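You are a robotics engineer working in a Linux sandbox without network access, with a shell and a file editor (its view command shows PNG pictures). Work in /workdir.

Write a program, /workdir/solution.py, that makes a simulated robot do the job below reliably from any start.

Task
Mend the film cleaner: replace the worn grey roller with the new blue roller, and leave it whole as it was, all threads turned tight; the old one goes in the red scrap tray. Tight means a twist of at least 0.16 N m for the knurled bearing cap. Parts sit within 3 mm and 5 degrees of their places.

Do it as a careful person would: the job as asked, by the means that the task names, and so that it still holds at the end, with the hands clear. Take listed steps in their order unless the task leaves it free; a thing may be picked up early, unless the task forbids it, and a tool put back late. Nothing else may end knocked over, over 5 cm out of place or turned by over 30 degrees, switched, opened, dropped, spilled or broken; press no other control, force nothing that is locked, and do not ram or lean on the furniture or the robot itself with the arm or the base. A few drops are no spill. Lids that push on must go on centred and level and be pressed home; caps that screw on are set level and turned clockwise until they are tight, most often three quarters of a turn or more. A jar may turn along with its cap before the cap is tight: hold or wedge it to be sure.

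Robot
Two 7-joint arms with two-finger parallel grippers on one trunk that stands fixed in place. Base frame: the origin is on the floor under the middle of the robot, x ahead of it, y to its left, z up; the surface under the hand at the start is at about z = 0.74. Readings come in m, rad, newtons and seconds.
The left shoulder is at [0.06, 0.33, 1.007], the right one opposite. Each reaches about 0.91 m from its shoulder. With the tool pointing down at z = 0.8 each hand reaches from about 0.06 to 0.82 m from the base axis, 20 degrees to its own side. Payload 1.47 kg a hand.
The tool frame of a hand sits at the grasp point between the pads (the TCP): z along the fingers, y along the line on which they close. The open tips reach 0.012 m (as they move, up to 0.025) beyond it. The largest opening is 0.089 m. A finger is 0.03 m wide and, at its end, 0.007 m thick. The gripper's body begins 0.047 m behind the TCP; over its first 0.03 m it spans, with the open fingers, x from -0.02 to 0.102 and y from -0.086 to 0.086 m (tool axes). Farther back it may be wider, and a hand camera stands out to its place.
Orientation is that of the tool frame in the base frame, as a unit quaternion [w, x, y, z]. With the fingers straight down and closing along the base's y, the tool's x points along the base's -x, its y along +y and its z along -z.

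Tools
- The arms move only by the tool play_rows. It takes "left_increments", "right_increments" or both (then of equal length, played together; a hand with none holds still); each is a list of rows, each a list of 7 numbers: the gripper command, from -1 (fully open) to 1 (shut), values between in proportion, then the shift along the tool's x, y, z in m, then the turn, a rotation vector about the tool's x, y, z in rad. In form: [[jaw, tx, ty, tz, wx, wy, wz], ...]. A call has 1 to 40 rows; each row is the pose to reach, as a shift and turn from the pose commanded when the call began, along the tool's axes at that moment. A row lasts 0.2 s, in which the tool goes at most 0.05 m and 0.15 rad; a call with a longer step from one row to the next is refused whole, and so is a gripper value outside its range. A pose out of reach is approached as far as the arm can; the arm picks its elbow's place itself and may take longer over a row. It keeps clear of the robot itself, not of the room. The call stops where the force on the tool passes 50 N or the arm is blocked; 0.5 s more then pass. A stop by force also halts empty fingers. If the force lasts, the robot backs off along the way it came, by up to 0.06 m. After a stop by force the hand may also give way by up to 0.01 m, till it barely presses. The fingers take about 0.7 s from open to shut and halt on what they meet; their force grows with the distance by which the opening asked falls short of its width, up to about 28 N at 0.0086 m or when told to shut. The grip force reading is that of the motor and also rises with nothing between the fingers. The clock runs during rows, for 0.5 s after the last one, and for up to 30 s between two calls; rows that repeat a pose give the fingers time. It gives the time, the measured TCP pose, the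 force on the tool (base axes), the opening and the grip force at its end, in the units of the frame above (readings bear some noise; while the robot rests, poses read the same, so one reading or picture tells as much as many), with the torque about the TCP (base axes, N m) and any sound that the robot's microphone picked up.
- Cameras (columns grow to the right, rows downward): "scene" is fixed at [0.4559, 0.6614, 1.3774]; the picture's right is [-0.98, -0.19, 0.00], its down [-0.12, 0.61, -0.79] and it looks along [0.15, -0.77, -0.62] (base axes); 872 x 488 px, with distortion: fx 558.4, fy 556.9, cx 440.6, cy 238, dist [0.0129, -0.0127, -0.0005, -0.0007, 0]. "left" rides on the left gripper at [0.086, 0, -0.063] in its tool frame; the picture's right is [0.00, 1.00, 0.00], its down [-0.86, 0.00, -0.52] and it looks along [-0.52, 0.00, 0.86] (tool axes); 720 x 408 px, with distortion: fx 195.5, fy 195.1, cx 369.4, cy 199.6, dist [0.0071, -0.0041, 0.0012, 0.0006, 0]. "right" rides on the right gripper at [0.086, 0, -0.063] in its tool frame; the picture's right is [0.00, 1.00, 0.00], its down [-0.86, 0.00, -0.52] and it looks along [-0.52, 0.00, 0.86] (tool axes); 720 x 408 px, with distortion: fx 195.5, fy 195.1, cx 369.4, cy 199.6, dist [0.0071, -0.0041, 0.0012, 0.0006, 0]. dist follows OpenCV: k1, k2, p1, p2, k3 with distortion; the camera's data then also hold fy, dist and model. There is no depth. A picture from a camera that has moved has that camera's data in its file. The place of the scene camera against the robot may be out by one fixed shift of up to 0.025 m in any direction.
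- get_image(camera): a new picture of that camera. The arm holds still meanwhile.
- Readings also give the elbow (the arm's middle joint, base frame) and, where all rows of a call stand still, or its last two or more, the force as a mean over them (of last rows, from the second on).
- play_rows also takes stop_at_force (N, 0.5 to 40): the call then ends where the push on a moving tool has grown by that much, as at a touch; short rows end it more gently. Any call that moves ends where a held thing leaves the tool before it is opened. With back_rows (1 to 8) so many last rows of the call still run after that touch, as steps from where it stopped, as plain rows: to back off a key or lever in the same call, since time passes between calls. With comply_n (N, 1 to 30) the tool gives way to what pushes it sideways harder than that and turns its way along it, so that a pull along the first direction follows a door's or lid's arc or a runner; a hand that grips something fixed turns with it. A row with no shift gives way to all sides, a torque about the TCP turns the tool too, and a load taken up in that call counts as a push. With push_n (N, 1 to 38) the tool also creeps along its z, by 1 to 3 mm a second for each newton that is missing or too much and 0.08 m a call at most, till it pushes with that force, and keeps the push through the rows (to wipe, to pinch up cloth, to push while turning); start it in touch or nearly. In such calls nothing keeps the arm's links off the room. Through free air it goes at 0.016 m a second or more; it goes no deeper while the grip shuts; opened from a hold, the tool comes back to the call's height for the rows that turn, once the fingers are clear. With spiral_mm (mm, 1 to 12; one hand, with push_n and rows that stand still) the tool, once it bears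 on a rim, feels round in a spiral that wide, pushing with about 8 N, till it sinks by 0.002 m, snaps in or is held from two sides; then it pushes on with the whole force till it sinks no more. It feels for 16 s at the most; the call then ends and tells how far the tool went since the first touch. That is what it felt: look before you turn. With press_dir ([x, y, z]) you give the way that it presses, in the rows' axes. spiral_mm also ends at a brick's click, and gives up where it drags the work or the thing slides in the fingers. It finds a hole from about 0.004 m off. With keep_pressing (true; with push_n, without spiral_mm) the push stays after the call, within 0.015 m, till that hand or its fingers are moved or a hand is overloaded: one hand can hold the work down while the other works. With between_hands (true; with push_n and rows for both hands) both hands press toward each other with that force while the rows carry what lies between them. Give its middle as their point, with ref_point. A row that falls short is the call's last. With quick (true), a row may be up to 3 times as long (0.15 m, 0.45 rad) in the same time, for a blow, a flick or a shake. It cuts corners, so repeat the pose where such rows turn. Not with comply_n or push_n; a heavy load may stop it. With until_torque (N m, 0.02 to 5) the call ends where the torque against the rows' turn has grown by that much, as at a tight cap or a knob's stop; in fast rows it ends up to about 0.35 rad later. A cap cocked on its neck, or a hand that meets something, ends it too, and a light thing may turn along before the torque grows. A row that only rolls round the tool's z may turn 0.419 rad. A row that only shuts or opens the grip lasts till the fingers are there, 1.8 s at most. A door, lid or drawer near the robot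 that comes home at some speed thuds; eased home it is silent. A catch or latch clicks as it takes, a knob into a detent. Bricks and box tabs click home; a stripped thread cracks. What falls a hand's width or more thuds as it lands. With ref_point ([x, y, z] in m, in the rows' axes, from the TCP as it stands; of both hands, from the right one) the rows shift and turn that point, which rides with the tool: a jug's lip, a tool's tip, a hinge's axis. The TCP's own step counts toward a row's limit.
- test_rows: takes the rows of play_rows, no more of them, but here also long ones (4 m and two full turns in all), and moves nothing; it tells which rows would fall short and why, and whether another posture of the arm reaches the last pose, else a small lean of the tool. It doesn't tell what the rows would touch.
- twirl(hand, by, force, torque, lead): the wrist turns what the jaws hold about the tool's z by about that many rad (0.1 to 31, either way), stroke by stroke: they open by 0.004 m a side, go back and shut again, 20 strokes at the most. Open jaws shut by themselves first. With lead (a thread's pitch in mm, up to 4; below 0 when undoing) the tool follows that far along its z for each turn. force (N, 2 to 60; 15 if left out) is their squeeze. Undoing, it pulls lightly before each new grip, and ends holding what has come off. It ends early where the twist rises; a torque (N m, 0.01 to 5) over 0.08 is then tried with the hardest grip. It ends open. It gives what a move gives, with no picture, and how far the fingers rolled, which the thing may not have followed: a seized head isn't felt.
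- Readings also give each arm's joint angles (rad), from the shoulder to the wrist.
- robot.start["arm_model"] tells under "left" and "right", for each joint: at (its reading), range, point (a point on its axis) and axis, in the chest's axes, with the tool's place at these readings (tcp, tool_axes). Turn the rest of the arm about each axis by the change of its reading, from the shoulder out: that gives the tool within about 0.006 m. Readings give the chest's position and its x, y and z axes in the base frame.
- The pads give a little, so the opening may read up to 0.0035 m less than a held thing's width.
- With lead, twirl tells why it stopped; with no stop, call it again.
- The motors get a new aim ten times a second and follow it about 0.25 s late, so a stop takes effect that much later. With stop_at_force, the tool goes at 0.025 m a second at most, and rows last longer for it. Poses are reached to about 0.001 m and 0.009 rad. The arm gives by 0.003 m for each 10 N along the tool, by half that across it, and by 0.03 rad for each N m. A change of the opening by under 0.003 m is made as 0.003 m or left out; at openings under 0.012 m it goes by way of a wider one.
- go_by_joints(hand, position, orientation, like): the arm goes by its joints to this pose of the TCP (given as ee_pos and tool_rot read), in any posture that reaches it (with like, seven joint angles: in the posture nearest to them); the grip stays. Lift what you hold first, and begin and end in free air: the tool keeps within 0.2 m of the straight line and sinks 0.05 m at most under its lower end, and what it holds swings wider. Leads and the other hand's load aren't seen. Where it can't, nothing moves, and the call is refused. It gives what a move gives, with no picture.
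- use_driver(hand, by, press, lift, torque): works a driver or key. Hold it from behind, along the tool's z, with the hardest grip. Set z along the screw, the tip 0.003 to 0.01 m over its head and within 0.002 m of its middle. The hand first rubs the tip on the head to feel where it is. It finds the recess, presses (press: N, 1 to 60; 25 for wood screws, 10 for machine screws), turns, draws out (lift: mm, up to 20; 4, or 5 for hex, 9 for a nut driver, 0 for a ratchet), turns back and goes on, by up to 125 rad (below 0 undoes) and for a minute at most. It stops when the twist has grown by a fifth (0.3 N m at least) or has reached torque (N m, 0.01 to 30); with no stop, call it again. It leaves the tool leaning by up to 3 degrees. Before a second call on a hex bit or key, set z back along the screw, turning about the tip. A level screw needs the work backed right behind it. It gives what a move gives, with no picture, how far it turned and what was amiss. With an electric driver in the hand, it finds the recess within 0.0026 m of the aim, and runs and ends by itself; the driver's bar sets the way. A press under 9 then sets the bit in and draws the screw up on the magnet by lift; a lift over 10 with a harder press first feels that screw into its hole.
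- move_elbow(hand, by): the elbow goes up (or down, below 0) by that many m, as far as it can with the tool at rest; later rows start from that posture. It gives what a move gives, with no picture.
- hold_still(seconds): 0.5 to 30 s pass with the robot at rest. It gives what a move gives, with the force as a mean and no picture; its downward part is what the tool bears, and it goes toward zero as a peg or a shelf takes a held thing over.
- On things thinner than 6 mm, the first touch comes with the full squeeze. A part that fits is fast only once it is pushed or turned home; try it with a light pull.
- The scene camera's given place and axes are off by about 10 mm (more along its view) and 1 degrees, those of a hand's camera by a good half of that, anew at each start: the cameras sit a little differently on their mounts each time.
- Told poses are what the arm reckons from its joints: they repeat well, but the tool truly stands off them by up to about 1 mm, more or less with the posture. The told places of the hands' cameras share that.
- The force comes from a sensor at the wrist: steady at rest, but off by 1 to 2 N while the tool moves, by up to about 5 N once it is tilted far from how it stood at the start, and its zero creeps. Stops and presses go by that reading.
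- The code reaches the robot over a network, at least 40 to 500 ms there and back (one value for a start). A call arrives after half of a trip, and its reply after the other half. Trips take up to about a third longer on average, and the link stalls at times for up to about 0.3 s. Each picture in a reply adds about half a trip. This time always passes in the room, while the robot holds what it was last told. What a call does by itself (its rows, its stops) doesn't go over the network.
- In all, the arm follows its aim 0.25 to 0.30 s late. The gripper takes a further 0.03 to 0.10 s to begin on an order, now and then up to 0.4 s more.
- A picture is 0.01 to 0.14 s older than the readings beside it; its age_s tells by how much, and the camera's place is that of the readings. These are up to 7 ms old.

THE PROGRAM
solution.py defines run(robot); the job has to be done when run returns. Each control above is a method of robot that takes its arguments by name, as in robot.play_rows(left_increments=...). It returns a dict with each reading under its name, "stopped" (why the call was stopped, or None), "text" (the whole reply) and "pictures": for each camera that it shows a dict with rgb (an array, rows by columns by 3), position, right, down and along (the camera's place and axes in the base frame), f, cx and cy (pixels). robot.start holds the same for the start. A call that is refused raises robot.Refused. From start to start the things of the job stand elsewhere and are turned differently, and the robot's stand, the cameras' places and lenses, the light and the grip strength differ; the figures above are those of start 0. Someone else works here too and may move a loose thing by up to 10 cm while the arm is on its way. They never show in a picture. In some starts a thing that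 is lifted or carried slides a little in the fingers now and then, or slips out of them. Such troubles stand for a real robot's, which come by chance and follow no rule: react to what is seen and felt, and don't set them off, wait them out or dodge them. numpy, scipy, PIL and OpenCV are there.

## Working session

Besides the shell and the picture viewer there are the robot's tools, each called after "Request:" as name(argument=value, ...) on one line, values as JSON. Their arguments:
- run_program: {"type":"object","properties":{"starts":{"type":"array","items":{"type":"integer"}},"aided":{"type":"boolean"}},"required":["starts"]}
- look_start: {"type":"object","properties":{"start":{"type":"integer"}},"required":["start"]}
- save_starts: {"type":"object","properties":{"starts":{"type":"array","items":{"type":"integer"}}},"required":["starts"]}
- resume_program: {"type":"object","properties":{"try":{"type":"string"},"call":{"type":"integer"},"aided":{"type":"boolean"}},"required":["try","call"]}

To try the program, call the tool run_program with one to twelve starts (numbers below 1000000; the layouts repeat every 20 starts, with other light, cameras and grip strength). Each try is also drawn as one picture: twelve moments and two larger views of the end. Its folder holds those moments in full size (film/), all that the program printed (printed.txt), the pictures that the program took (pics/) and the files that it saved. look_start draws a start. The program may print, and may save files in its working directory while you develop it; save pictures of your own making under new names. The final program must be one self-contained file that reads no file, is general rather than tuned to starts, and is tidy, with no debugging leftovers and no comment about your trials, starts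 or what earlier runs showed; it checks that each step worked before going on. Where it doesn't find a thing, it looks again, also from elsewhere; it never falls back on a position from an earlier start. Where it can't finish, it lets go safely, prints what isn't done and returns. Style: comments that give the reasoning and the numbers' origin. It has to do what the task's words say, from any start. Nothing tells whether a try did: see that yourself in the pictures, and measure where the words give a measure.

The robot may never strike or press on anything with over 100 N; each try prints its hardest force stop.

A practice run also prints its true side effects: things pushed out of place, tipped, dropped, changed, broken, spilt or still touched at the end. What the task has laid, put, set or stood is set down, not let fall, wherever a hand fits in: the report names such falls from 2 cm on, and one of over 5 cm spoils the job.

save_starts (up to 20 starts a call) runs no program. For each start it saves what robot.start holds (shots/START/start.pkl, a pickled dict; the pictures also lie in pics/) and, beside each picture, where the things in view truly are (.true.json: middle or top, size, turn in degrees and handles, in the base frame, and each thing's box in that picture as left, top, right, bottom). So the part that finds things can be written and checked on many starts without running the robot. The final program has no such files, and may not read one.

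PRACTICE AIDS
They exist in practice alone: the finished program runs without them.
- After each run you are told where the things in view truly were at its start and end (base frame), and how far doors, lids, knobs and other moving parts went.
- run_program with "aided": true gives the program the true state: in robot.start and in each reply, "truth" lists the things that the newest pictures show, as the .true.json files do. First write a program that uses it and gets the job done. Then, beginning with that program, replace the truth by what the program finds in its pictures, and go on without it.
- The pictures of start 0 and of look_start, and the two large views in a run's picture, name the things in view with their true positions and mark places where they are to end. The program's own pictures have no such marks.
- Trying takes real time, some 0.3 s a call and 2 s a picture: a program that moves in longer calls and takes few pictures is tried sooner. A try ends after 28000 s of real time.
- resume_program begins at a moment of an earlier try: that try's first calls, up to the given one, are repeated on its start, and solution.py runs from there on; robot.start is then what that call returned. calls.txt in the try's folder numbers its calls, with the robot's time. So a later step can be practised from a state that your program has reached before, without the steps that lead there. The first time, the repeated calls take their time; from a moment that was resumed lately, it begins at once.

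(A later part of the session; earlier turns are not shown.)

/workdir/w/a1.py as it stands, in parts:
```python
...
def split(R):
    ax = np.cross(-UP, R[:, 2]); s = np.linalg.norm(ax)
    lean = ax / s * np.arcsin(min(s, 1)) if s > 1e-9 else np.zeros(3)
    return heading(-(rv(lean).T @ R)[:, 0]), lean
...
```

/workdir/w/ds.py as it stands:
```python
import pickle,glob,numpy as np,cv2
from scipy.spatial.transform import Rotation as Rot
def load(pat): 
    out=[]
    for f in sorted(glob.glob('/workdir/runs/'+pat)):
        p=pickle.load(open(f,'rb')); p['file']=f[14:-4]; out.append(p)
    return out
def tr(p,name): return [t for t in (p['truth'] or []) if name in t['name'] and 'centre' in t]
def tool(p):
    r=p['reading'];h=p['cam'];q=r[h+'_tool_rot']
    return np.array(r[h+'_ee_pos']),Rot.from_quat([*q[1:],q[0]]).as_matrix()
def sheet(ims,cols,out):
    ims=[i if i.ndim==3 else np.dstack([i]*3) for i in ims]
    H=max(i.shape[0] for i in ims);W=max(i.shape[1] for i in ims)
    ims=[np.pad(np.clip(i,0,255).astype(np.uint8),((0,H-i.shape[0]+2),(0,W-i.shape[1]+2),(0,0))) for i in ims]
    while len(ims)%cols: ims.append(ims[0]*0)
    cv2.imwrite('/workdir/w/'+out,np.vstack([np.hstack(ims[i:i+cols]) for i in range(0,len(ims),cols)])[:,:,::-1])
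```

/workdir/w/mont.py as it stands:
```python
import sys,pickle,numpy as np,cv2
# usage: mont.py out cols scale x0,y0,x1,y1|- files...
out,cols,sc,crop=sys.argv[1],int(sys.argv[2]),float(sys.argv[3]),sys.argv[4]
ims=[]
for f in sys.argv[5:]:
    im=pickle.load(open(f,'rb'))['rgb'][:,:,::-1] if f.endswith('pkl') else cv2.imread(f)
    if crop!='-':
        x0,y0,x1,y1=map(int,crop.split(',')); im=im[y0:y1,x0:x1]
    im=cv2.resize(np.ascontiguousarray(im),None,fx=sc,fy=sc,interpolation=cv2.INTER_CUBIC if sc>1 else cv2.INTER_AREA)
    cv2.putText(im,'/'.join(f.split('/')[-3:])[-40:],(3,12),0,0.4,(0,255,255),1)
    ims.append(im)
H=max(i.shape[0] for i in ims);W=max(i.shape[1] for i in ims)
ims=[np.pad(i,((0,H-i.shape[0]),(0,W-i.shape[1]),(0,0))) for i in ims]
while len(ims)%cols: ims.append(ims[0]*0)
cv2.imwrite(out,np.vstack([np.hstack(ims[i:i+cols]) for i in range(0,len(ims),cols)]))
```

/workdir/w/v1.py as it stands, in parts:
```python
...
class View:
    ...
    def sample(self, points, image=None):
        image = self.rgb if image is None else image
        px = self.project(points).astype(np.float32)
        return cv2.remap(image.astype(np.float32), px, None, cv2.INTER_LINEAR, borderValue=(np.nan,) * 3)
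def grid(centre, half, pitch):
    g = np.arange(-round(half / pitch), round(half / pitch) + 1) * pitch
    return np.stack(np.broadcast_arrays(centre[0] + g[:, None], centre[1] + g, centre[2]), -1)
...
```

```bash
cd /workdir; ls runs; ls runs/007_start1; python w/mont.py w/m.png 3 0.8 - start0/pics/000_scene.png shots/0/pics/*left.png shots/0/pics/*right.png runs/007_start1/p_00* runs/007_start1/p_02* runs/007_start1/p_05*; ls shots/0/pics; cut -c1-260 runs/007_start1/printed.txt | head -120
```

```text
002_start0
003_start0
004_start0
005_start0
006_start13
006_start16
006_start2
007_start1
007_start10
007_start11
007_start12
007_start14
007_start18
007_start19
007_start3
007_start4
007_start5
007_start6
007_start9
calls.txt
film
film.png
p_00_l_c1.pkl
p_01_l_c2.pkl
p_02_l_c3.pkl
p_03_l_c4.pkl
p_04_l_c5.pkl
p_05_l_c6.pkl
p_06_l_capgrip.pkl
p_07_l_capheld.pkl
p_08_l_caplow.pkl
p_09_l_parked.pkl
p_10_r_c1.pkl
p_11_r_c2.pkl
p_12_r_c3.pkl
p_13_r_c4.pkl
p_14_r_c5.pkl
p_15_r_c6.pkl
p_16_r_capgrip.pkl
p_17_r_capheld.pkl
p_18_r_caplow.pkl
p_19_r_parked.pkl
p_20_r_grey.pkl
p_21_r_greygrip.pkl
p_22_r_greyup.pkl
p_23_r_tray.pkl
p_24_r_scrapped.pkl
p_25_l_findblue.pkl
p_26_l_nearblue.pkl
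p_27_l_bluegrip.pkl
p_28_l_blueup.pkl
p_29_l_blueover.pkl
p_30_l_blueseated.pkl
p_31_l_bluein.pkl
p_32_l_findcap.pkl
p_33_l_nearcap.pkl
p_34_l_findcap.pkl
p_35_l_nearcap.pkl
p_36_l_capgrip.pkl
p_37_l_capover.pkl
p_38_l_seated.pkl
p_39_l_done.pkl
p_40_r_findcap.pkl
p_41_r_nearcap.pkl
p_42_r_capgrip.pkl
p_43_r_capover.pkl
p_44_r_seated.pkl
p_45_r_done.pkl
pics
printed.txt
solution.py
000_left.json
000_left.png
000_left.true.json
000_right.json
000_right.png
000_right.true.json
000_scene.json
000_scene.png
000_scene.true.json
go      t2 l [0.5333 0.1572 0.9292] e [0.3 0.  0.2] [ 2  0 -2] F [ 0.  -0.2 -0.1] T [0.02 0.   0.  ] w 0.0889 j7 -2.48   
go      t4 l [0.5657 0.1455 0.8391] e [-0.2  0.4  0.1] [ 2  0 -3] F [-0.1 -0.1  0.1] T [0.01 0.01 0.  ] w 0.0889 j7 -2.616   
go      t6 l [0.5799 0.1407 0.8391] e [-0.1  0.7  0.1] [-4  1  0] F [ 0.3  0.  -0.1] T [0.   0.03 0.  ] w 0.0889 j7 -2.546   
go      t8 l [0.5795 0.1396 0.8394] e [-0.5 -0.4  0.4] [-4  0  5] F [ 0.  -0.2 -0.1] T [0.03 0.   0.  ] w 0.0889 j7 0.23   
go      t10 l [0.5799 0.1399 0.839 ] e [-0.1 -0.1 -0. ] [-2  4  2] F [ 0.1  0.  -0.2] T [0.01 0.02 0.  ] w 0.0889 j7 0.902   
go      t12 l [0.5797 0.1398 0.8392] e [-0.3 -0.2  0.2] [1 2 1] F [ 0.  -0.1  0. ] T [0.02 0.   0.  ] w 0.0889 j7 -0.737   
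go      t14 l [0.5268 0.2001 0.8391] e [-0.4 -0.   0.1] [0 0 3] F [ 0.   0.  -0.2] T [ 0.    0.01 -0.01] w 0.0889 j7 -0.759   
go      t15 l [0.5801 0.1403 0.8386] e [ 0.1  0.3 -0.4] [3 3 4] F [ 0.4 -0.1  0.1] T [0.01 0.05 0.  ] w 0.0889 j7 -0.723   
go      t17 l [0.58   0.1405 0.8391] e [0.  0.5 0.1] [ 0 -2 -2] F [ 0.  -0.4 -0.3] T [0.06 0.   0.  ] w 0.0547 j7 -2.552   
go      t19 l [0.5795 0.1402 0.8119] e [-0.5  0.2 -0.1] [ 0 -2  0] F [ 0.1 -0.1 -0.3] T [0.   0.02 0.  ] w 0.0547 j7 -2.557   
grip    t20 l [0.5795 0.1401 0.8127] e [-0.5  0.1  0.7] [ 1 -4  0] F [-0.41 -0.01  1.5 ] T [ 0.05  0.03 -0.02] w 0.0346 j7 -2.557  IH [-0.4 -0.2 18.7] dyaw 71 tilt 0 z [0.779, 0.809] 
stroke  t24 l [0.5798 0.1406 0.8142] e [-0.2  0.6  1. ] [-2 -3  4] F [-0.18  1.38  2.32] T [0.06 0.03 0.03] w 0.0346 j7 1.904  IH [-0.6 -0.2 19.2] dyaw 71 tilt 0 z [0.78, 0.81] 
centre [0.57999158 0.14027361 0.809     ]
back    t29 l [0.5799 0.1401 0.8132] e [-0.1 -0.2  0. ] [ 3 -4 -4] F [ 0.09 -0.36  0.08] T [0.03 0.   0.01] w 0.0346 j7 -2.566  IH [ 0.  -0.2 18.2] dyaw -8 tilt 0 z [0.78, 0.81] 
stroke  t33 l [0.5801 0.1403 0.8145] e [0.1 0.  0.2] [ 1 -3  1] F [-0.1   0.29 -0.31] T [0.06 0.01 0.02] w 0.0346 j7 1.909  IH [-0.2 -0.3 18.5] dyaw -8 tilt 0 z [0.781, 0.811] 
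centre [0.58016313 0.14019177 0.809     ]
back    t38 l [0.5803 0.1403 0.8149] e [0.1 0.1 0.6] [ 0 -2 -2] F [ 0.19 -0.24  0.  ] T [ 0.04  0.03 -0.02] w 0.035 j7 -2.559  IH [ 0.4 -0.2 18.9] dyaw -87 tilt 0 z [0.781, 0.811] 
stroke  t41 l [0.5801 0.1399 0.8161] e [-0.1 -0.3  0.6] [-2 -3 -4] F [-0.09  0.1  -0.47] T [0.02 0.04 0.03] w 0.035 j7 1.901  IH [ 0.2 -0.1 19.1] dyaw -87 tilt 0 z [0.782, 0.812] 
centre [0.57994167 0.14017424 0.809     ]
back    t46 l [0.5799 0.1402 0.8154] e [-0.   0.  -0.1] [ 2 -2 -2] F [ 0.04 -0.26 -0.12] T [0.05 0.03 0.  ] w 0.0338 j7 -2.564  IH [ 0.  -0.3 18.4] dyaw 14 tilt 0 z [0.782, 0.812] 
stroke  t50 l [0.5803 0.1402 0.8168] e [0.4 0.  0.1] [0 4 1] F [ 0.05 -0.19 -0.61] T [0.05 0.02 0.  ] w 0.0338 j7 1.909  IH [-0.1 -0.3 17.8] dyaw 14 tilt 0 z [0.783, 0.814] 
centre [0.58023203 0.14031653 0.809     ]
pull    t51 l [0.5793 0.1403 0.8284] e [-0.6  0.1  0.4] [0 4 1] F [ 0.  -0.1 -0.7] T [0.02 0.   0.  ] w 0.0338 j7 1.92  IH [-0.7  0.5 18.4] dyaw 14 tilt 0 z [0.795, 0.825] 
go      t52 l [0.5794 0.1403 0.8281] e [-0.5  0.1  0.1] [ 1 -4  2] F [-0.2  0.  -0.6] T [ 0.    0.   -0.01] w 0.0338 j7 0.656  IH [-0.6 -0.1 18.1] dyaw 14 tilt 0 z [0.795, 0.825] 
go      t54 l [0.4491 0.0964 0.8283] e [-0.9  1.4  0.3] [ 1 -4  3] F [ 0.   0.1 -0.8] T [0.   0.01 0.01] w 0.0338 j7 0.915  IH [-0.4  0.2 18.3] dyaw 14 tilt 0 z [0.795, 0.825] 
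go      t56 l [0.4502 0.0948 0.7803] e [ 0.2 -0.2  0.3] [ 1 -4  3] F [ 0.2  0.  -0.4] T [0.01 0.02 0.  ] w 0.0338 j7 0.813  IH [-0.7  0.4 18.3] dyaw 14 tilt 0 z [0.747, 0.777] 
touch   t58 l [0.4502 0.0947 0.7734] e [ 0.2 -0.3  5.4] [ 1 -4  3] F [-0.2 -0.1  0.4] T [0.03 0.02 0.  ] w 0.0338 j7 0.799 stopped in row 5 (left hand): the force on the tool changed by as much as was asked; the c IH [-0.7  0.4 18.4] dyaw 14 tilt 0 z [0.74, 0.
grip    t59 l [0.4502 0.0947 0.7734] e [ 0.2 -0.3  0. ] [ 1 -4  3] F [ 0.12 -0.17 -0.2 ] T [0.03 0.01 0.  ] w 0.0597 j7 0.799  IH [-0.7  0.4 18.4] dyaw 14 tilt 0 z [0.74, 0.77] 
go      t60 l [0.4497 0.0956 0.8299] e [-0.3  0.6 -0.1] [ 1 -4  3] F [ 0.  -0.1 -0.2] T [0.02 0.   0.  ] w 0.0597 j7 0.932  IH [-1.1  1.3 74.9] dyaw 14 tilt 0 z [0.74, 0.77] 
joints [ 1.623  0.349 -1.1    2.262  0.45   0.768  0.932] 60.2
elbow  [ 1.555  0.311 -1.028  2.265  0.389  0.75   0.977] 61.5 [-0.1  0.2 -0.2] chest axes: [[1.0, 0.0, 0.0], [0.0, 1.0, 0.0], [0.0, 0.0, 1.0]]
go      t63 l [0.4497 0.0951 0.8795] e [-0.3  0.1 -0.5] [ 1 -4  2] F [-0.2 -0.5 -0.1] T [ 0.07 -0.02 -0.01] w 0.0597 j7 1.121   
rest    t66 l [0.55   0.4999 0.8994] e [-0.  -0.1 -0.6] [ 0  3 -2] F [ 0.2  0.1 -0.2] T [0.   0.04 0.  ] w 0.0597 j7 0.916   
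joints [ 0.658  0.469 -1.121  1.932  0.487  1.049  0.916] 65.8
elbow  [ 0.471  0.346 -0.881  1.946  0.314  0.993  1.035] 67.0 [-0.2 -0.2 -0.5] chest axes: [[1.0, 0.0, 0.0], [0.0, 1.0, 0.0], [0.0, 0.0, 1.0]]
go      t69 r [ 0.5347 -0.0929  0.9285] e [-0.6 -0.5 -0.5] [0 0 0] F [-0.2  0.1 -0.2] T [-0.01 -0.03  0.01] w 0.0889 j7 -2.573   
go      t71 r [ 0.5662 -0.0771  0.8384] e [-0.4 -0.4 -0.6] [ 3  1 -1] F [ 0.1  0.2 -0.1] T [0.01 0.02 0.  ] w 0.0889 j7 -2.862   
go      t73 r [ 0.5802 -0.0698  0.8391] e [0.2 0.2 0.1] [ 0 -2  0] F [-0.1  0.1 -0.1] T [-0.01 -0.02  0.  ] w 0.0889 j7 -2.653   
go      t76 r [ 0.5794 -0.0703  0.839 ] e [-0.6 -0.3 -0. ] [ 4  0 -6] F [-0.2  0.3  0.1] T [-0.03 -0.03  0.  ] w 0.0889 j7 0.087   
go      t77 r [ 0.5797 -0.0698  0.8392] e [-0.3  0.2  0.2] [-4  2  1] F [0.1 0.3 0.1] T [-0.04  0.01  0.  ] w 0.0889 j7 0.784   
go      t79 r [ 0.5803 -0.0697  0.8393] e [0.3 0.3 0.3] [-1  2  0] F [-0.1  0.1  0. ] T [-0.02 -0.02  0.  ] w 0.0889 j7 -0.871   
go      t81 r [ 0.5335 -0.1358  0.8386] e [-0.8 -0.1 -0.4] [-1  2 -1] F [0.  0.  0.3] T [-0.01  0.01  0.  ] w 0.0889 j7 -0.953   
go      t83 r [ 0.5799 -0.0705  0.8385] e [-0.1 -0.5 -0.5] [-4  3 -3] F [-0.1 -0.1  0.1] T [ 0.   -0.01  0.  ] w 0.0889 j7 -0.867   
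go      t85 r [ 0.5796 -0.0701  0.8388] e [-0.4 -0.1 -0.2] [ 0  0 -1] F [-0.1  0.1  0. ] T [-0.01 -0.01  0.  ] w 0.0547 j7 1.873   
go      t87 r [ 0.5797 -0.0702  0.8117] e [-0.3 -0.2 -0.3] [-1  2  4] F [-0.2 -0.1  0.1] T [ 0.02 -0.03  0.  ] w 0.0547 j7 1.855   
grip    t88 r [ 0.5811 -0.0709  0.8123] e [ 1.1 -0.9  0.3] [-1 -3  4] F [ 2.1  -0.25 -0.06] T [-0.02 -0.07  0.01] w 0.035 j7 1.855  IH [-0.4  1.4 18.3] dyaw 24 tilt 0 z [0.779, 0.809] 
stroke  t92 r [ 0.5808 -0.071   0.8133] e [ 0.8 -1.   0.1] [-1 -6  3] F [ 3.18 -1.1  -0.47] T [-0.02 -0.04 -0.02] w 0.0346 j7 -2.684  IH [ 1.1  0.8 18.3] dyaw 23 tilt 0 z [0.78, 0.81] 
centre [ 0.58103268 -0.07105359  0.809     ]
back    t97 r [ 0.5809 -0.0709  0.8133] e [-0.1  0.2  0.1] [ 2 -3 -1] F [0.19 0.11 0.12] T [-0.02 -0.01  0.  ] w 0.035 j7 1.854  IH [-0.4  1.2 18.3] dyaw -55 tilt 0 z [0.78, 0.81] 
stroke  t100 r [ 0.5808 -0.071   0.8143] e [-0.2  0.1 -0. ] [ 2 -4  1] F [-0.09 -0.18  0.1 ] T [-0.02 -0.02  0.  ] w 0.035 j7 -2.688  IH [ 1.1  0.7 18.3] dyaw -56 tilt 0 z [0.781, 0.811] 
centre [ 0.5808503  -0.07101169  0.809     ]
back    t106 r [ 0.5806 -0.0716  0.8141] e [-0.3 -0.6 -0.2] [-2 -1  0] F [-0.72 -1.21  0.37] T [-0.01  0.01  0.03] w 0.0334 j7 1.854  IH [-1.2  1.2 18.1] dyaw 45 tilt 0 z [0.781, 0.811] 
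stroke  t110 r [ 0.5801 -0.0707  0.8153] e [-0.8  0.3 -0.2] [2 0 5] F [0.53 0.52 0.22] T [-0.04  0.    0.02] w 0.0334 j7 -2.684  IH [ 0.2  0.6 18.3] dyaw 45 tilt 0 z [0.782, 0.812] 
centre [ 0.58091658 -0.07088638  0.809     ]
back    t115 r [ 0.5806 -0.0711  0.8154] e [-0.3 -0.2 -0.1] [ 3 -5 -3] F [-0.03  0.04  0.  ] T [-0.02  0.    0.01] w 0.035 j7 1.854  IH [-0.7  1.1 18.4] dyaw -34 tilt 0 z [0.782, 0.812] 
stroke  t118 r [ 0.5808 -0.0709  0.8163] e [-0.1 -0.  -0.4] [ 0 -2  1] F [-0.18 -0.01  0.01] T [ 0.03 -0.03  0.  ] w 0.035 j7 -2.688  IH [ 1.   0.7 18.3] dyaw -34 tilt 0 z [0.783, 0.813] 
centre [ 0.58069981 -0.07087669  0.809     ]
pull    t120 r [ 0.5805 -0.071   0.8279] e [-0.4 -0.1 -0.1] [ 0 -2  1] F [-0.1  0.3 -0.3] T [-0.05 -0.02  0.  ] w 0.035 j7 -2.679  IH [ 0.7  0.9 17.9] dyaw -34 tilt 0 z [0.795, 0.825] 
go      t121 r [ 0.5808 -0.071   0.8277] e [-0.1 -0.1 -0.3] [ 2 -1  2] F [ 0.   0.1 -0.2] T [-0.02 -0.01  0.  ] w 0.035 j7 -1.782  IH [ 0.3 -0.8 17.7] dyaw -33 tilt 0 z [0.795, 0.825] 
go      t123 r [ 0.4495 -0.0256  0.8281] e [-0.5 -0.6  0.1] [-1 -2  3] F [ 0.   0.2 -1. ] T [-0.05  0.    0.  ] w 0.0346 j7 -1.527  IH [ 0.8 -0.3 18.1] dyaw -39 tilt 0 z [0.795, 0.825] 
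go      t124 r [ 0.4495 -0.0255  0.7797] e [-0.5 -0.5 -0.3] [-3  0  4] F [ 0.   0.  -0.3] T [ 0.   -0.01  0.  ] w 0.0346 j7 -1.611  IH [ 0.1 -1.6 17.7] dyaw -39 tilt 0 z [0.747, 0.777] 
touch   t126 r [ 0.4497 -0.0255  0.7731] e [-0.3 -0.5  5.1] [-3  0  4] F [-0.3 -0.2  0.1] T [ 0.01 -0.05  0.  ] w 0.0346 j7 -1.62 stopped in row 5 (right hand): the force on the tool changed by as much as was asked; the  IH [-0.2 -0.8 18.1] dyaw -39 tilt 0 z [
grip    t128 r [ 0.4497 -0.0255  0.7731] e [-0.3 -0.5  0. ] [-3  0  4] F [-0.29 -0.05  0.12] T [ 0.   -0.04  0.  ] w 0.06 j7 -1.62  IH [ 0.8 -0.5 18.1] dyaw -39 tilt 0 z [0.74, 0.77] 
go      t129 r [ 0.4494 -0.0255  0.8301] e [-0.6 -0.5  0.1] [-1 -2  4] F [-0.2  0.   0.2] T [ 0.   -0.03  0.  ] w 0.06 j7 -1.52  IH [ 0.7 -0.3 75.1] dyaw -39 tilt 0 z [0.74, 0.77] 
joints [ 1.403  0.372 -0.771  2.112  0.363  0.791 -1.52 ] 128.9
elbow  [ 1.227  0.323 -0.583  2.117  0.25   0.768 -1.44 ] 130.4 [-0.8 -0.1 -0. ] chest axes: [[1.0, 0.0, 0.0], [0.0, 1.0, 0.0], [0.0, 0.0, 1.0]]
go      t132 r [0.58   0.0349 0.8347] e [-0.  -0.1 -0.3] [3 0 0] F [-0.6 -0.1  0.3] T [-0.01 -0.07 -0.01] w 0.0521 j7 -1.185   
go      t134 r [0.5796 0.0343 0.8047] e [-0.4 -0.7 -0.3] [1 1 0] F [-0.1  0.1 -0.2] T [-0.02 -0.02  0.  ] w 0.0521 j7 -1.194   
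go      t135 r [0.5796 0.0347 0.7848] e [-0.4 -0.3 -0.2] [3 0 0] F [0.  0.1 0.1] T [-0.03  0.    0.  ] w 0.0521 j7 -1.215   
grip    t137 r [0.5811 0.0341 0.7855] e [ 1.1 -0.9  0.5] [ 1 -4  0] F [ 1.94  0.34 -0.03] T [-0.07 -0.07  0.03] w 0.0315 j7 -1.215  IH [ 0.9 -1.2 12.5] dyaw 0 tilt 4 z [0.756, 0.79] 
lift    t140 r [0.5792 0.0345 0.8294] e [-0.8 -0.5 -0.6] [3 0 0] F [-0.1  0.  -3.1] T [ 0.   -0.02  0.  ] w 0.0315 j7 -1.19  IH [ 0.5 -1.2 12.4] dyaw 0 tilt 4 z [0.8, 0.834] 
go      t143 r [ 0.6098 -0.22    0.8302] e [-0.2  0.   0.2] [2 4 4] F [-0.2  0.  -2.9] T [ 0.   -0.03  0.  ] w 0.0315 j7 -0.211  IH [-1.7 -1.  16.2] dyaw -0 tilt 6 z [0.796, 0.833] 
{'name': 'red scrap tray', 'centre': [0.61, -0.22, 0.754], 'size': [0.28, 0.1, 0.028], 'yaw': 180.0, 'tilt': 0, 'foot_top_z': [0.74, 0.768]}
go      t144 r [ 0.6102 -0.2203  0.8115] e [ 0.2 -0.3 -0.5] [2 4 6] F [-0.3  0.1 -2.9] T [-0.02 -0.05  0.  ] w 0.0315 j7 -0.227  IH [-1.1 -1.3 15.5] dyaw -0 tilt 6 z [0.778, 0.814] 
go      t146 r [ 0.61   -0.2204  0.7816] e [ 0.  -0.4 -0.4] [2 4 6] F [-0.2  0.2 -2.8] T [-0.02 -0.03  0.  ] w 0.0315 j7 -0.264  IH [-0.9 -1.4 15.6] dyaw -0 tilt 6 z [0.748, 0.784] 
touch   t147 r [ 0.6098 -0.2202  0.7759] e [-0.2 -0.2 13.9] [2 2 6] F [ 0.1  0.1 -2.3] T [-0.02 -0.06  0.01] w 0.0315 j7 -0.267 stopped in row 4 (right hand): the force on the tool changed by as much as was asked; the  IH [-1.8 -1.2 15.9] dyaw -0 tilt 6 z [0.7
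grip    t148 r [ 0.6097 -0.2202  0.776 ] e [-0.3 -0.2  0.1] [2 4 6] F [-0.11  0.12 -0.27] T [-0.03 -0.02  0.  ] w 0.046 j7 -0.267  IH [-1.6 -1.2 16. ] dyaw -0 tilt 8 z [0.742, 0.778] 
go      t150 r [ 0.6095 -0.2202  0.856 ] e [-0.5 -0.2  0.1] [2 2 6] F [-0.2  0.  -0.3] T [ 0.   -0.02  0.  ] w 0.046 j7 -0.185  IH [-1.3 -1.  96. ] dyaw -0 tilt 8 z [0.742, 0.778] 
go      t151 r [ 0.6097 -0.2201  0.8803] e [-0.3 -0.1  0.3] [2 2 6] F [-0.2 -0.2  0. ] T [ 0.03 -0.05  0.01] w 0.046 j7 -0.176   
rest    t154 r [ 0.5504 -0.4993  0.9003] e [0.4 0.7 0.3] [2 1 5] F [-0.1  0.3  0.2] T [-0.03 -0.03  0.01] w 0.046 j7 -0.19   
joints [ 0.702  0.52  -1.187  1.923  0.552  1.08  -0.19 ] 153.6
elbow  [ 0.342  0.304 -0.733  1.946  0.243  0.983  0.021] 155.0 [ 0.1 -0.2  0.2] chest axes: [[1.0, 0.0, 0.0], [0.0, 1.0, 0.0], [0.0, 0.0, 1.0]]
go      t158 l [0.6175 0.289  0.8791] e [-0.5  0.  -0.9] [ 6  1 -1] F [ 0.  -0.1  0. ] T [ 0.02  0.01 -0.01] w 0.0695 j7 0.346   
{'name': 'new blue roller', 'centre': [0.618, 0.289, 0.764], 'size': [0.238, 0.032, 0.032], 'yaw': 25.0, 'tilt': 15, 'foot_top_z': [0.744, 0.783]}
go      t159 l [0.6174 0.2895 0.8137] e [-0.6  0.5 -1.3] [5 3 3] F [ 0.1 -0.3 -0.2] T [0.05 0.02 0.  ] w 0.0695 j7 0.293   
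go      t162 l [0.6178 0.2898 0.7749] e [-0.2  0.8 -1.1] [5 3 3] F [ 0.2 -0.4 -0.1] T [0.08 0.03 0.  ] w 0.0517 j7 0.267   
grip    t163 l [0.6179 0.2896 0.775 ] e [-0.1  0.6 -1. ] [6 1 1] F [ 0.09 -0.44  0.15] T [ 0.11 -0.17  0.  ] w 0.0319 j7 0.265  IH [-0.2  0.7 11. ] dyaw -0 tilt 15 z [0.744, 0.784] 
lift    t166 l [0.6182 0.2893 0.829 ] e [ 0.2  0.3 -1. ] [6 1 1] F [ 0.  -0.4 -3. ] T [ 0.07  0.   -0.01] w 0.0319 j7 0.309  IH [-0.3  0.3 11. ] dyaw -0 tilt 15 z [0.798, 0.838] 
go      t170 l [0.5793 0.0354 0.8282] e [-0.7  0.4 -1.8] [4 1 3] F [ 0.3  0.  -2.9] T [0.   0.05 0.  ] w 0.0319 j7 -1.072  IH [ 0.4  0.3 11.2] dyaw -0 tilt 15 z [0.796, 0.837] 
go      t171 l [0.5793 0.0352 0.8119] e [-0.7  0.2 -2.1] [ 1 -1 -6] F [ 0.  -0.1 -2.9] T [ 0.02  0.   -0.01] w 0.0319 j7 -1.079  IH [ 0.2  0.3 10.9] dyaw -1 tilt 15 z [0.78, 0.821] 
{'name': 'new blue roller', 'centre': [0.579, 0.035, 0.801], 'size': [0.238, 0.032, 0.032], 'yaw': -91.0, 'tilt': 15, 'foot_top_z': [0.781, 0.821]}
go      t172 l [0.5794 0.0352 0.8122] e [-0.9  0.  -1.8] [ 1 -1 -6] F [ 0.1 -0.1 -2.9] T [0.02 0.01 0.  ] w 0.0319 j7 -1.079  IH [ 0.2  0.4 11.2] dyaw -1 tilt 15 z [0.781, 0.821] 
seat    t175 l [0.5801 0.0356 0.7842] e [-0.2  0.4  4.3] [-1 -1  0] F [ 0.5 -0.1 -2.1] T [-0.06  0.    0.17] w 0.0315 j7 -1.077 stopped in row 12 (left hand): the force on the tool changed by as much as was asked; the  IH [ 0.6  0.1 11.2] dyaw 0 tilt 15 z [0.7
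grip    t177 l [0.5802 0.0354 0.7843] e [-0.1  0.2  0.1] [ 6 -3  0] F [ 0.02 -0.05 -0.49] T [ 0.02  0.   -0.01] w 0.0521 j7 -1.07  IH [ 0.5  0.2 11.3] dyaw 0 tilt 15 z [0.753, 0.792] 
go      t178 l [0.5793 0.0354 0.8343] e [-1.   0.2  0.1] [ 6 -3  0] F [ 0.  -0.2  0. ] T [0.03 0.01 0.  ] w 0.0521 j7 -1.065  IH [ 0.7 -0.5 61.3] dyaw 0 tilt 15 z [0.753, 0.792] 
joints [ 0.55   0.565 -0.038  1.653  0.017  0.922 -1.065] 178.3
go      t183 l [0.4493 0.0954 0.8607] e [-0.7  0.4  0.7] [-2 -1 -3] F [ 0.1 -0.3 -0.1] T [0.06 0.01 0.  ] w 0.0699 j7 1.222   
{'name': 'knurled bearing cap', 'centre': [0.45, 0.094, 0.755], 'size': [0.035, 0.035, 0.03], 'yaw': -125.0, 'tilt': 0, 'foot_top_z': [0.74, 0.77]}
go      t185 l [0.4496 0.0942 0.8056] e [-0.4  0.2  0.6] [-2 -1 -3] F [-0.2  0.  -0.1] T [ 0.   -0.03 -0.01] w 0.0699 j7 1.154   
{'name': 'knurled bearing cap', 'centre': [0.457, 0.191, 0.755], 'size': [0.035, 0.035, 0.03], 'yaw': -126.0, 'tilt': 0, 'foot_top_z': [0.74, 0.77]}
go      t187 l [0.4566 0.1916 0.8056] e [-0.4  0.6  0.6] [-3 -3 -3] F [ 0.2 -0.4  0.1] T [0.06 0.03 0.  ] w 0.0699 j7 0.97   
go      t189 l [0.457  0.192  0.7732] e [0.  1.  0.2] [-2 -1 -3] F [ 0.3 -0.4  0. ] T [0.06 0.05 0.  ] w 0.0547 j7 0.908   
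grip    t191 l [0.4571 0.192  0.7734] e [0.1 1.  0.4] [-2 -1 -3] F [ 0.33 -0.37  0.05] T [0.05 0.04 0.  ] w 0.0334 j7 0.908  IH [-1.5  0.  18.4] dyaw 14 tilt 0 z [0.74, 0.77] 
go      t192 l [0.4559 0.1918 0.8302] e [-1.1  0.8  0.2] [-2 -1 -3] F [ 0.  -0.2 -0.3] T [0.04 0.   0.  ] w 0.0334 j7 1.016  IH [-1.2 -0.  18.2] dyaw 14 tilt 0 z [0.797, 0.827] 
go      t195 l [0.5801 0.1402 0.8283] e [-0.1 -0.1  0.3] [ 5  1 -6] F [ 0.   0.1 -0.6] T [0. 0. 0.] w 0.0334 j7 2.211  IH [-1.1 -0.7 18.3] dyaw 14 tilt 0 z [0.795, 0.825] 
{'name': 'knurled bearing cap', 'centre': [0.58, 0.139, 0.81], 'size': [0.035, 0.035, 0.03], 'yaw': -46.0, 'tilt': 0, 'foot_top_z': [0.795, 0.825]}
go      t197 l [0.5793 0.1418 0.8237] e [-1.   0.3  0.4] [7 0 0] F [ 0.  -0.2 -0.5] T [0.03 0.   0.  ] w 0.0334 j7 2.213  IH [-1.2  0.1 18.7] dyaw 14 tilt 0 z [0.79, 0.82] 
seat    t198 l [0.5796 0.141  0.8167] e [-0.7 -0.5  3.4] [4 0 0] F [-0.2 -0.5  0.1] T [0. 0. 0.] w 0.0334 j7 2.208 stopped in row 6 (left hand): the force on the tool changed by as much as was asked; the c IH [-1.1 -0.2 18.7] dyaw 14 tilt 0 z [0.783, 0.813] 
go      t200 l [0.5796 0.1411 0.8167] e [-0.7 -0.4 -1. ] [4 0 0] F [ 0.1 -2.7 -2.4] T [ 0.01 -0.02  0.02] w 0.0334 j7 2.208  IH [-1.2 -0.3 18.7] dyaw 14 tilt 0 z [0.783, 0.813] 
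stroke  t203 l [0.5792 0.1401 0.8156] e [-1.1 -1.4 -0.9] [ 1  4 -1] F [-0.09 -4.17 -2.58] T [0.01 0.03 0.01] w 0.0334 j7 -2.316  IH [-0.8 -0.4 18.6] dyaw 15 tilt 0 z [0.782, 0.812] 
back    t209 l [0.5797 0.1407 0.8155] e [-0.5  0.4  0.2] [-2  1  0] F [-0.08 -0.13 -0.09] T [ 0.02  0.04 -0.01] w 0.035 j7 2.208  IH [-0.7 -0.1 18.5] dyaw -86 tilt 0 z [0.782, 0.812] 
stroke  t213 l [0.5794 0.1401 0.8144] e [-0.8 -0.2  0.2] [-4 -1 -1] F [-0.62 -2.21 -0.21] T [ 0.02  0.02 -0.04] w 0.035 j7 -2.307  IH [-0.5 -0.2 18.4] dyaw -86 tilt 0 z [0.781, 0.811] 
back    t218 l [0.5795 0.1411 0.8142] e [-0.7  0.8  0. ] [-1 -2 -4] F [-0.1  -0.13  0.12] T [0.03 0.01 0.02] w 0.0346 j7 2.197  IH [-1.2 -0.1 18.2] dyaw -8 tilt 0 z [0.781, 0.811] 
stroke  t222 l [0.5793 0.1402 0.8132] e [-0.9 -0.1  0.2] [ 0  2 -5] F [-0.7  -1.68 -0.11] T [ 0.05  0.   -0.03] w 0.0346 j7 -2.311  IH [-0.6 -0.4 18.2] dyaw -7 tilt 0 z [0.78, 0.81] 
back    t226 l [0.5801 0.1404 0.8132] e [-0.1  0.1  0.2] [ 2 -1 -2] F [ 0.24 -0.05  0.13] T [0.02 0.04 0.01] w 0.0338 j7 2.215  IH [-0.3 -0.3 18.2] dyaw 72 tilt 0 z [0.78, 0.81] 
stroke  t229 l [0.5801 0.1407 0.8123] e [-0.1  0.4  0.5] [  4  -1 950] F [0.9 0.7 0. ] T [ 0.2  -0.01 -0.17] w 0.0334 j7 -1.417 stopped in row 12 (left hand): the torque grew by the amount asked; the commanded pose is  IH [ 0.8 -0.1 18.3] dyaw 75 tilt 0 z [0.7
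tight   t231 l [0.5801 0.1406 0.8123] e [ 0.  -0.1  0. ] [ 0  0 14] F [0.9 1.9 0.1] T [ 0.13 -0.01  0.2 ] w 0.0334 j7 -1.459  IH [ 0.7 -0.1 18.3] dyaw 76 tilt 0 z [0.779, 0.809] 
tight   t232 l [0.5801 0.1406 0.8123] e [ 0.  -0.1  0. ] [ 0  0 12] F [1.1 2.4 0.1] T [0.11 0.01 0.24] w 0.0334 j7 -1.518  IH [ 0.7 -0.2 18.3] dyaw 75 tilt 0 z [0.779, 0.809] 
tight   t233 l [0.5802 0.1407 0.8122] e [ 0.1  0.  -0.1] [-3  0 17] F [ 1.1  2.6 -0.1] T [ 0.23 -0.06  0.27] w 0.0334 j7 -1.567  IH [ 0.7 -0.2 18.2] dyaw 75 tilt 0 z [0.779, 0.809] 
tight   t234 l [0.5802 0.1407 0.8122] e [ 0.1  0.  -0.1] [-3  0 15] F [ 1.1  2.  -0.3] T [ 0.3  -0.06  0.3 ] w 0.0334 j7 -1.625  IH [ 0.7 -0.2 18.2] dyaw 75 tilt 0 z [0.779, 0.809] 
```

View /workdir/w/m.png

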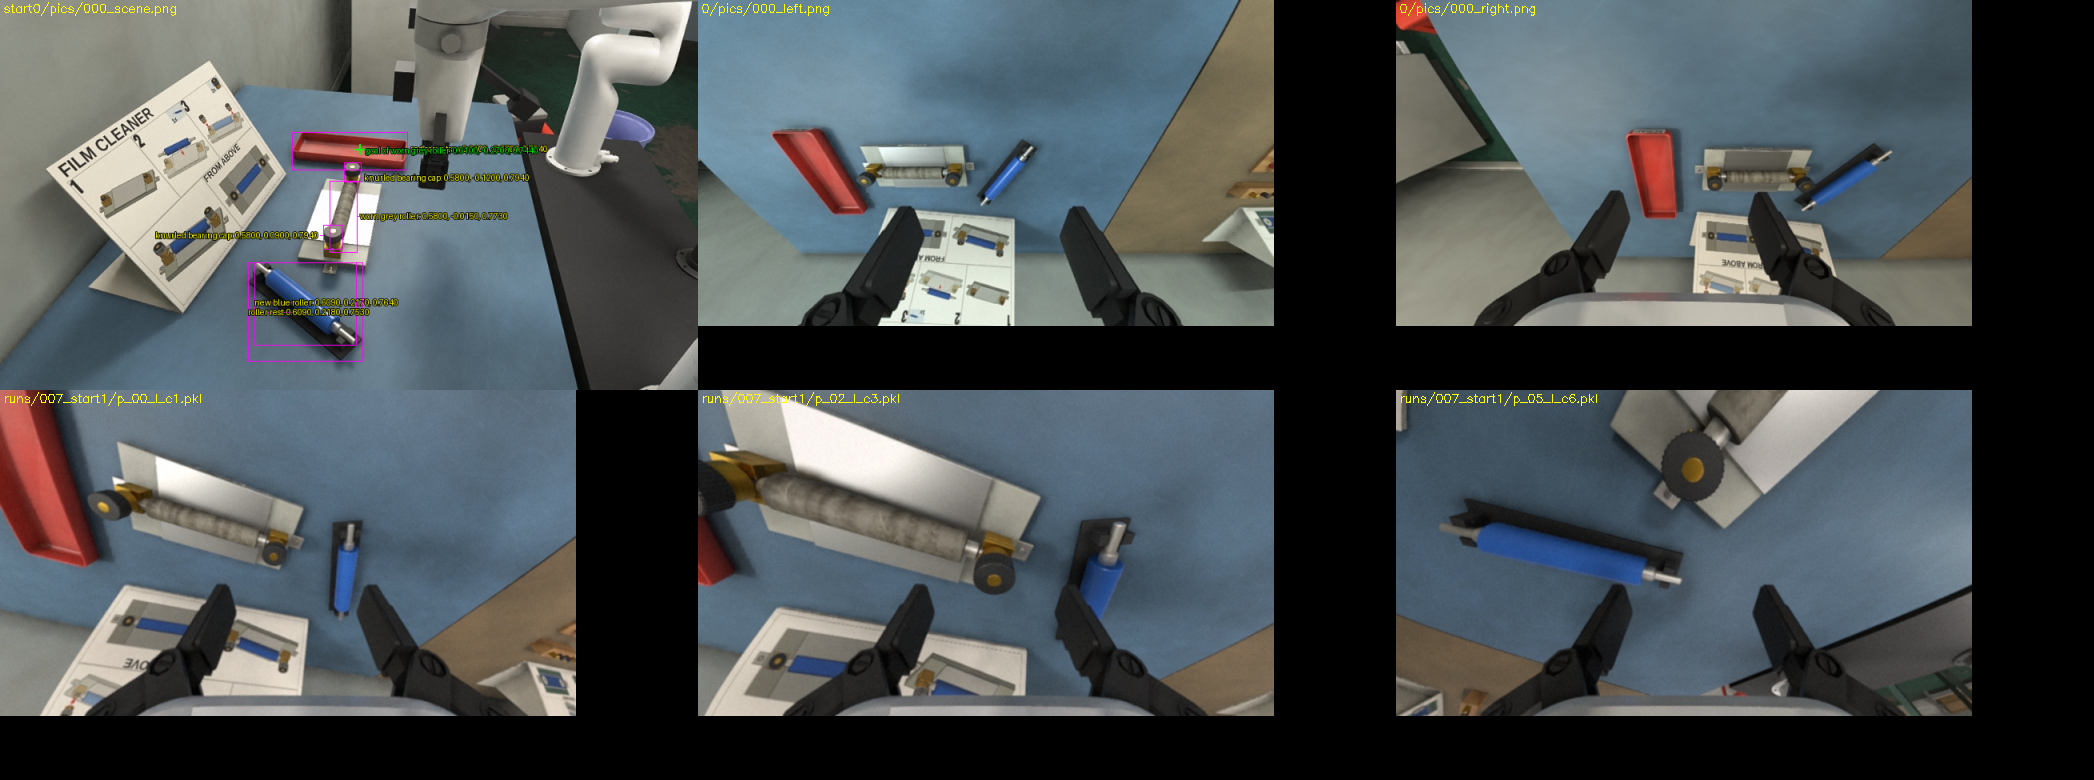

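```bash
cd /workdir; for d in runs/00[67]_*; do echo $d $(ls $d | grep -c findcap) $(ls $d | grep -c findblue) $(ls $d | grep -c _tray); done; grep -h -B2 -A3 "left the tool" runs/007_start{9,12}/printed.txt | cut -c1-330
cat > w/t5.py <<'E'
from ds import *; from v2 import *
M=pickle.load(open('mounts.pkl','rb')); cols=pickle.load(open('cols.pkl','rb'))
runs=sorted(set(k[0] for k in M))
ims=[]
for run in runs:
  for h,tag in (('l','c1'),('r','c1')):
    p=load(run+f'/p_*_{h}_{tag}.pkl')[0]; g=np.array(tr(load(run+'/p_00*')[0],'grey')[0]['centre'])
    v=View(p,M[run,h]); im=p['rgb']*(np.array([80,115,145])/cols[int(run.split('start')[1]),h])
    s=np.nan_to_num(v.sample(grid(g,0.14,0.001),im))[50:200]
    ims.append(s)
    if h=='l':
        b=cv2.GaussianBlur(s,(0,0),1.5)+5; ims.append(128+np.log(b[...,0]/b[...,2])*600)
sheet(ims,6,'m.png')
E
cd w; python t5.py
```

```text
runs/006_start13 2 1 1
runs/006_start16 2 1 1
runs/006_start2 2 1 1
runs/007_start1 3 1 1
runs/007_start10 3 1 1
runs/007_start11 2 1 1
runs/007_start12 2 1 1
runs/007_start14 2 1 1
runs/007_start18 2 1 1
runs/007_start19 2 1 1
runs/007_start3 2 1 1
runs/007_start4 2 1 1
runs/007_start5 2 1 1
runs/007_start6 2 1 1
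runs/007_start9 2 1 1
go      t136 r [ 0.5803 -0.0648  0.7842] e [ 0.3  0.2 -0.8] [ 1  1 -3] F [-0.1 -0.1  0. ] T [ 0.02 -0.02  0.  ] w 0.0512 j7 -1.478   
grip    t137 r [ 0.5802 -0.0648  0.7843] e [ 0.2  0.2 -0.7] [ 1  1 -3] F [-0.15  0.08  0.23] T [ 0.24 -0.06  0.01] w 0.0316 j7 -1.478  IH [-0.2 -0.2 11.3] dyaw 0 tilt 4 z [0.756, 0.79] 
lift    t140 r [ 0.5807 -0.0654  0.8298] e [ 0.7 -0.4 -0.2] [ 3  0 -3] F [ 0.1 -0.2 -0.2] T [0.03 0.02 0.  ] w 0.0 j7 -1.454 stopped in row 2 (right hand): the held thing left the tool; the commanded pose is now the IH [ 0.2 -0.7 56.8] dyaw 0 tilt 15 z [0.753, 0.792] 
go      t144 r [ 0.6096 -0.3205  0.8302] e [-0.4 -0.5  0.2] [2 2 2] F [0.5 0.2 0. ] T [-0.03  0.08  0.  ] w 0.0 j7 -0.499  IH [ -29.  -255.4   57.8] dyaw 90 tilt 15 z [0.753, 0.792] 
{'name': 'red scrap tray', 'centre': [0.61, -0.32, 0.754], 'size': [0.28, 0.1, 0.028], 'yaw': 180.0, 'tilt': 0, 'foot_top_z': [0.74, 0.768]}
go      t145 r [ 0.6099 -0.3202  0.8121] e [-0.1 -0.2  0.1] [2 2 4] F [ 0.1 -0.2 -0.3] T [0.03 0.02 0.  ] w 0.0 j7 -0.511  IH [ -28.8 -255.2   39.7] dyaw 90 tilt 15 z [0.753, 0.792] 
--
go      t167 l [0.5138 0.3932 0.777 ] e [-0.2 -0.8  1. ] [-2  2 -2] F [ 0.5 -0.2  0. ] T [0.02 0.07 0.  ] w 0.0517 j7 -0.367   
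grip    t168 l [0.5138 0.3934 0.7772] e [-0.2 -0.6  1.2] [-2  0 -2] F [0.51 0.13 0.11] T [ 0.04 -0.12  0.06] w 0.0316 j7 -0.365  IH [-0.7  0.5 13.2] dyaw 0 tilt 14 z [0.744, 0.783] 
lift    t170 l [0.5138 0.3934 0.831 ] e [-0.2 -0.6  1. ] [-2 -2 -4] F [0.3 0.  0.6] T [-0.01  0.05 -0.01] w 0.0 j7 -0.319 stopped in row 5 (left hand): the held thing left the tool; the commanded pose is now the  IH [-0.9  0.4 67. ] dyaw 0 tilt 38 z [0.741, 0.786] 
go      t173 l [0.6312 0.135  0.8297] e [ 1.2 -0.  -0.3] [1 4 6] F [ 0.8 -0.3  0.2] T [ 0.03  0.1  -0.01] w 0.0 j7 -1.197  IH [-258.6  116.5   66.6] dyaw 83 tilt 38 z [0.741, 0.786] 
go      t174 l [0.6306 0.1353 0.8137] e [ 0.6  0.3 -0.3] [ 0  3 -3] F [0.8 0.2 0.2] T [-0.04  0.12  0.  ] w 0.0 j7 -1.203  IH [-257.4  118.2   50. ] dyaw 83 tilt 38 z [0.741, 0.786] 
{'name': 'new blue roller', 'centre': [0.513, 0.393, 0.764], 'size': [0.238, 0.032, 0.032], 'yaw': -7.0, 'tilt': 38, 'foot_top_z': [0.741, 0.786]}
```

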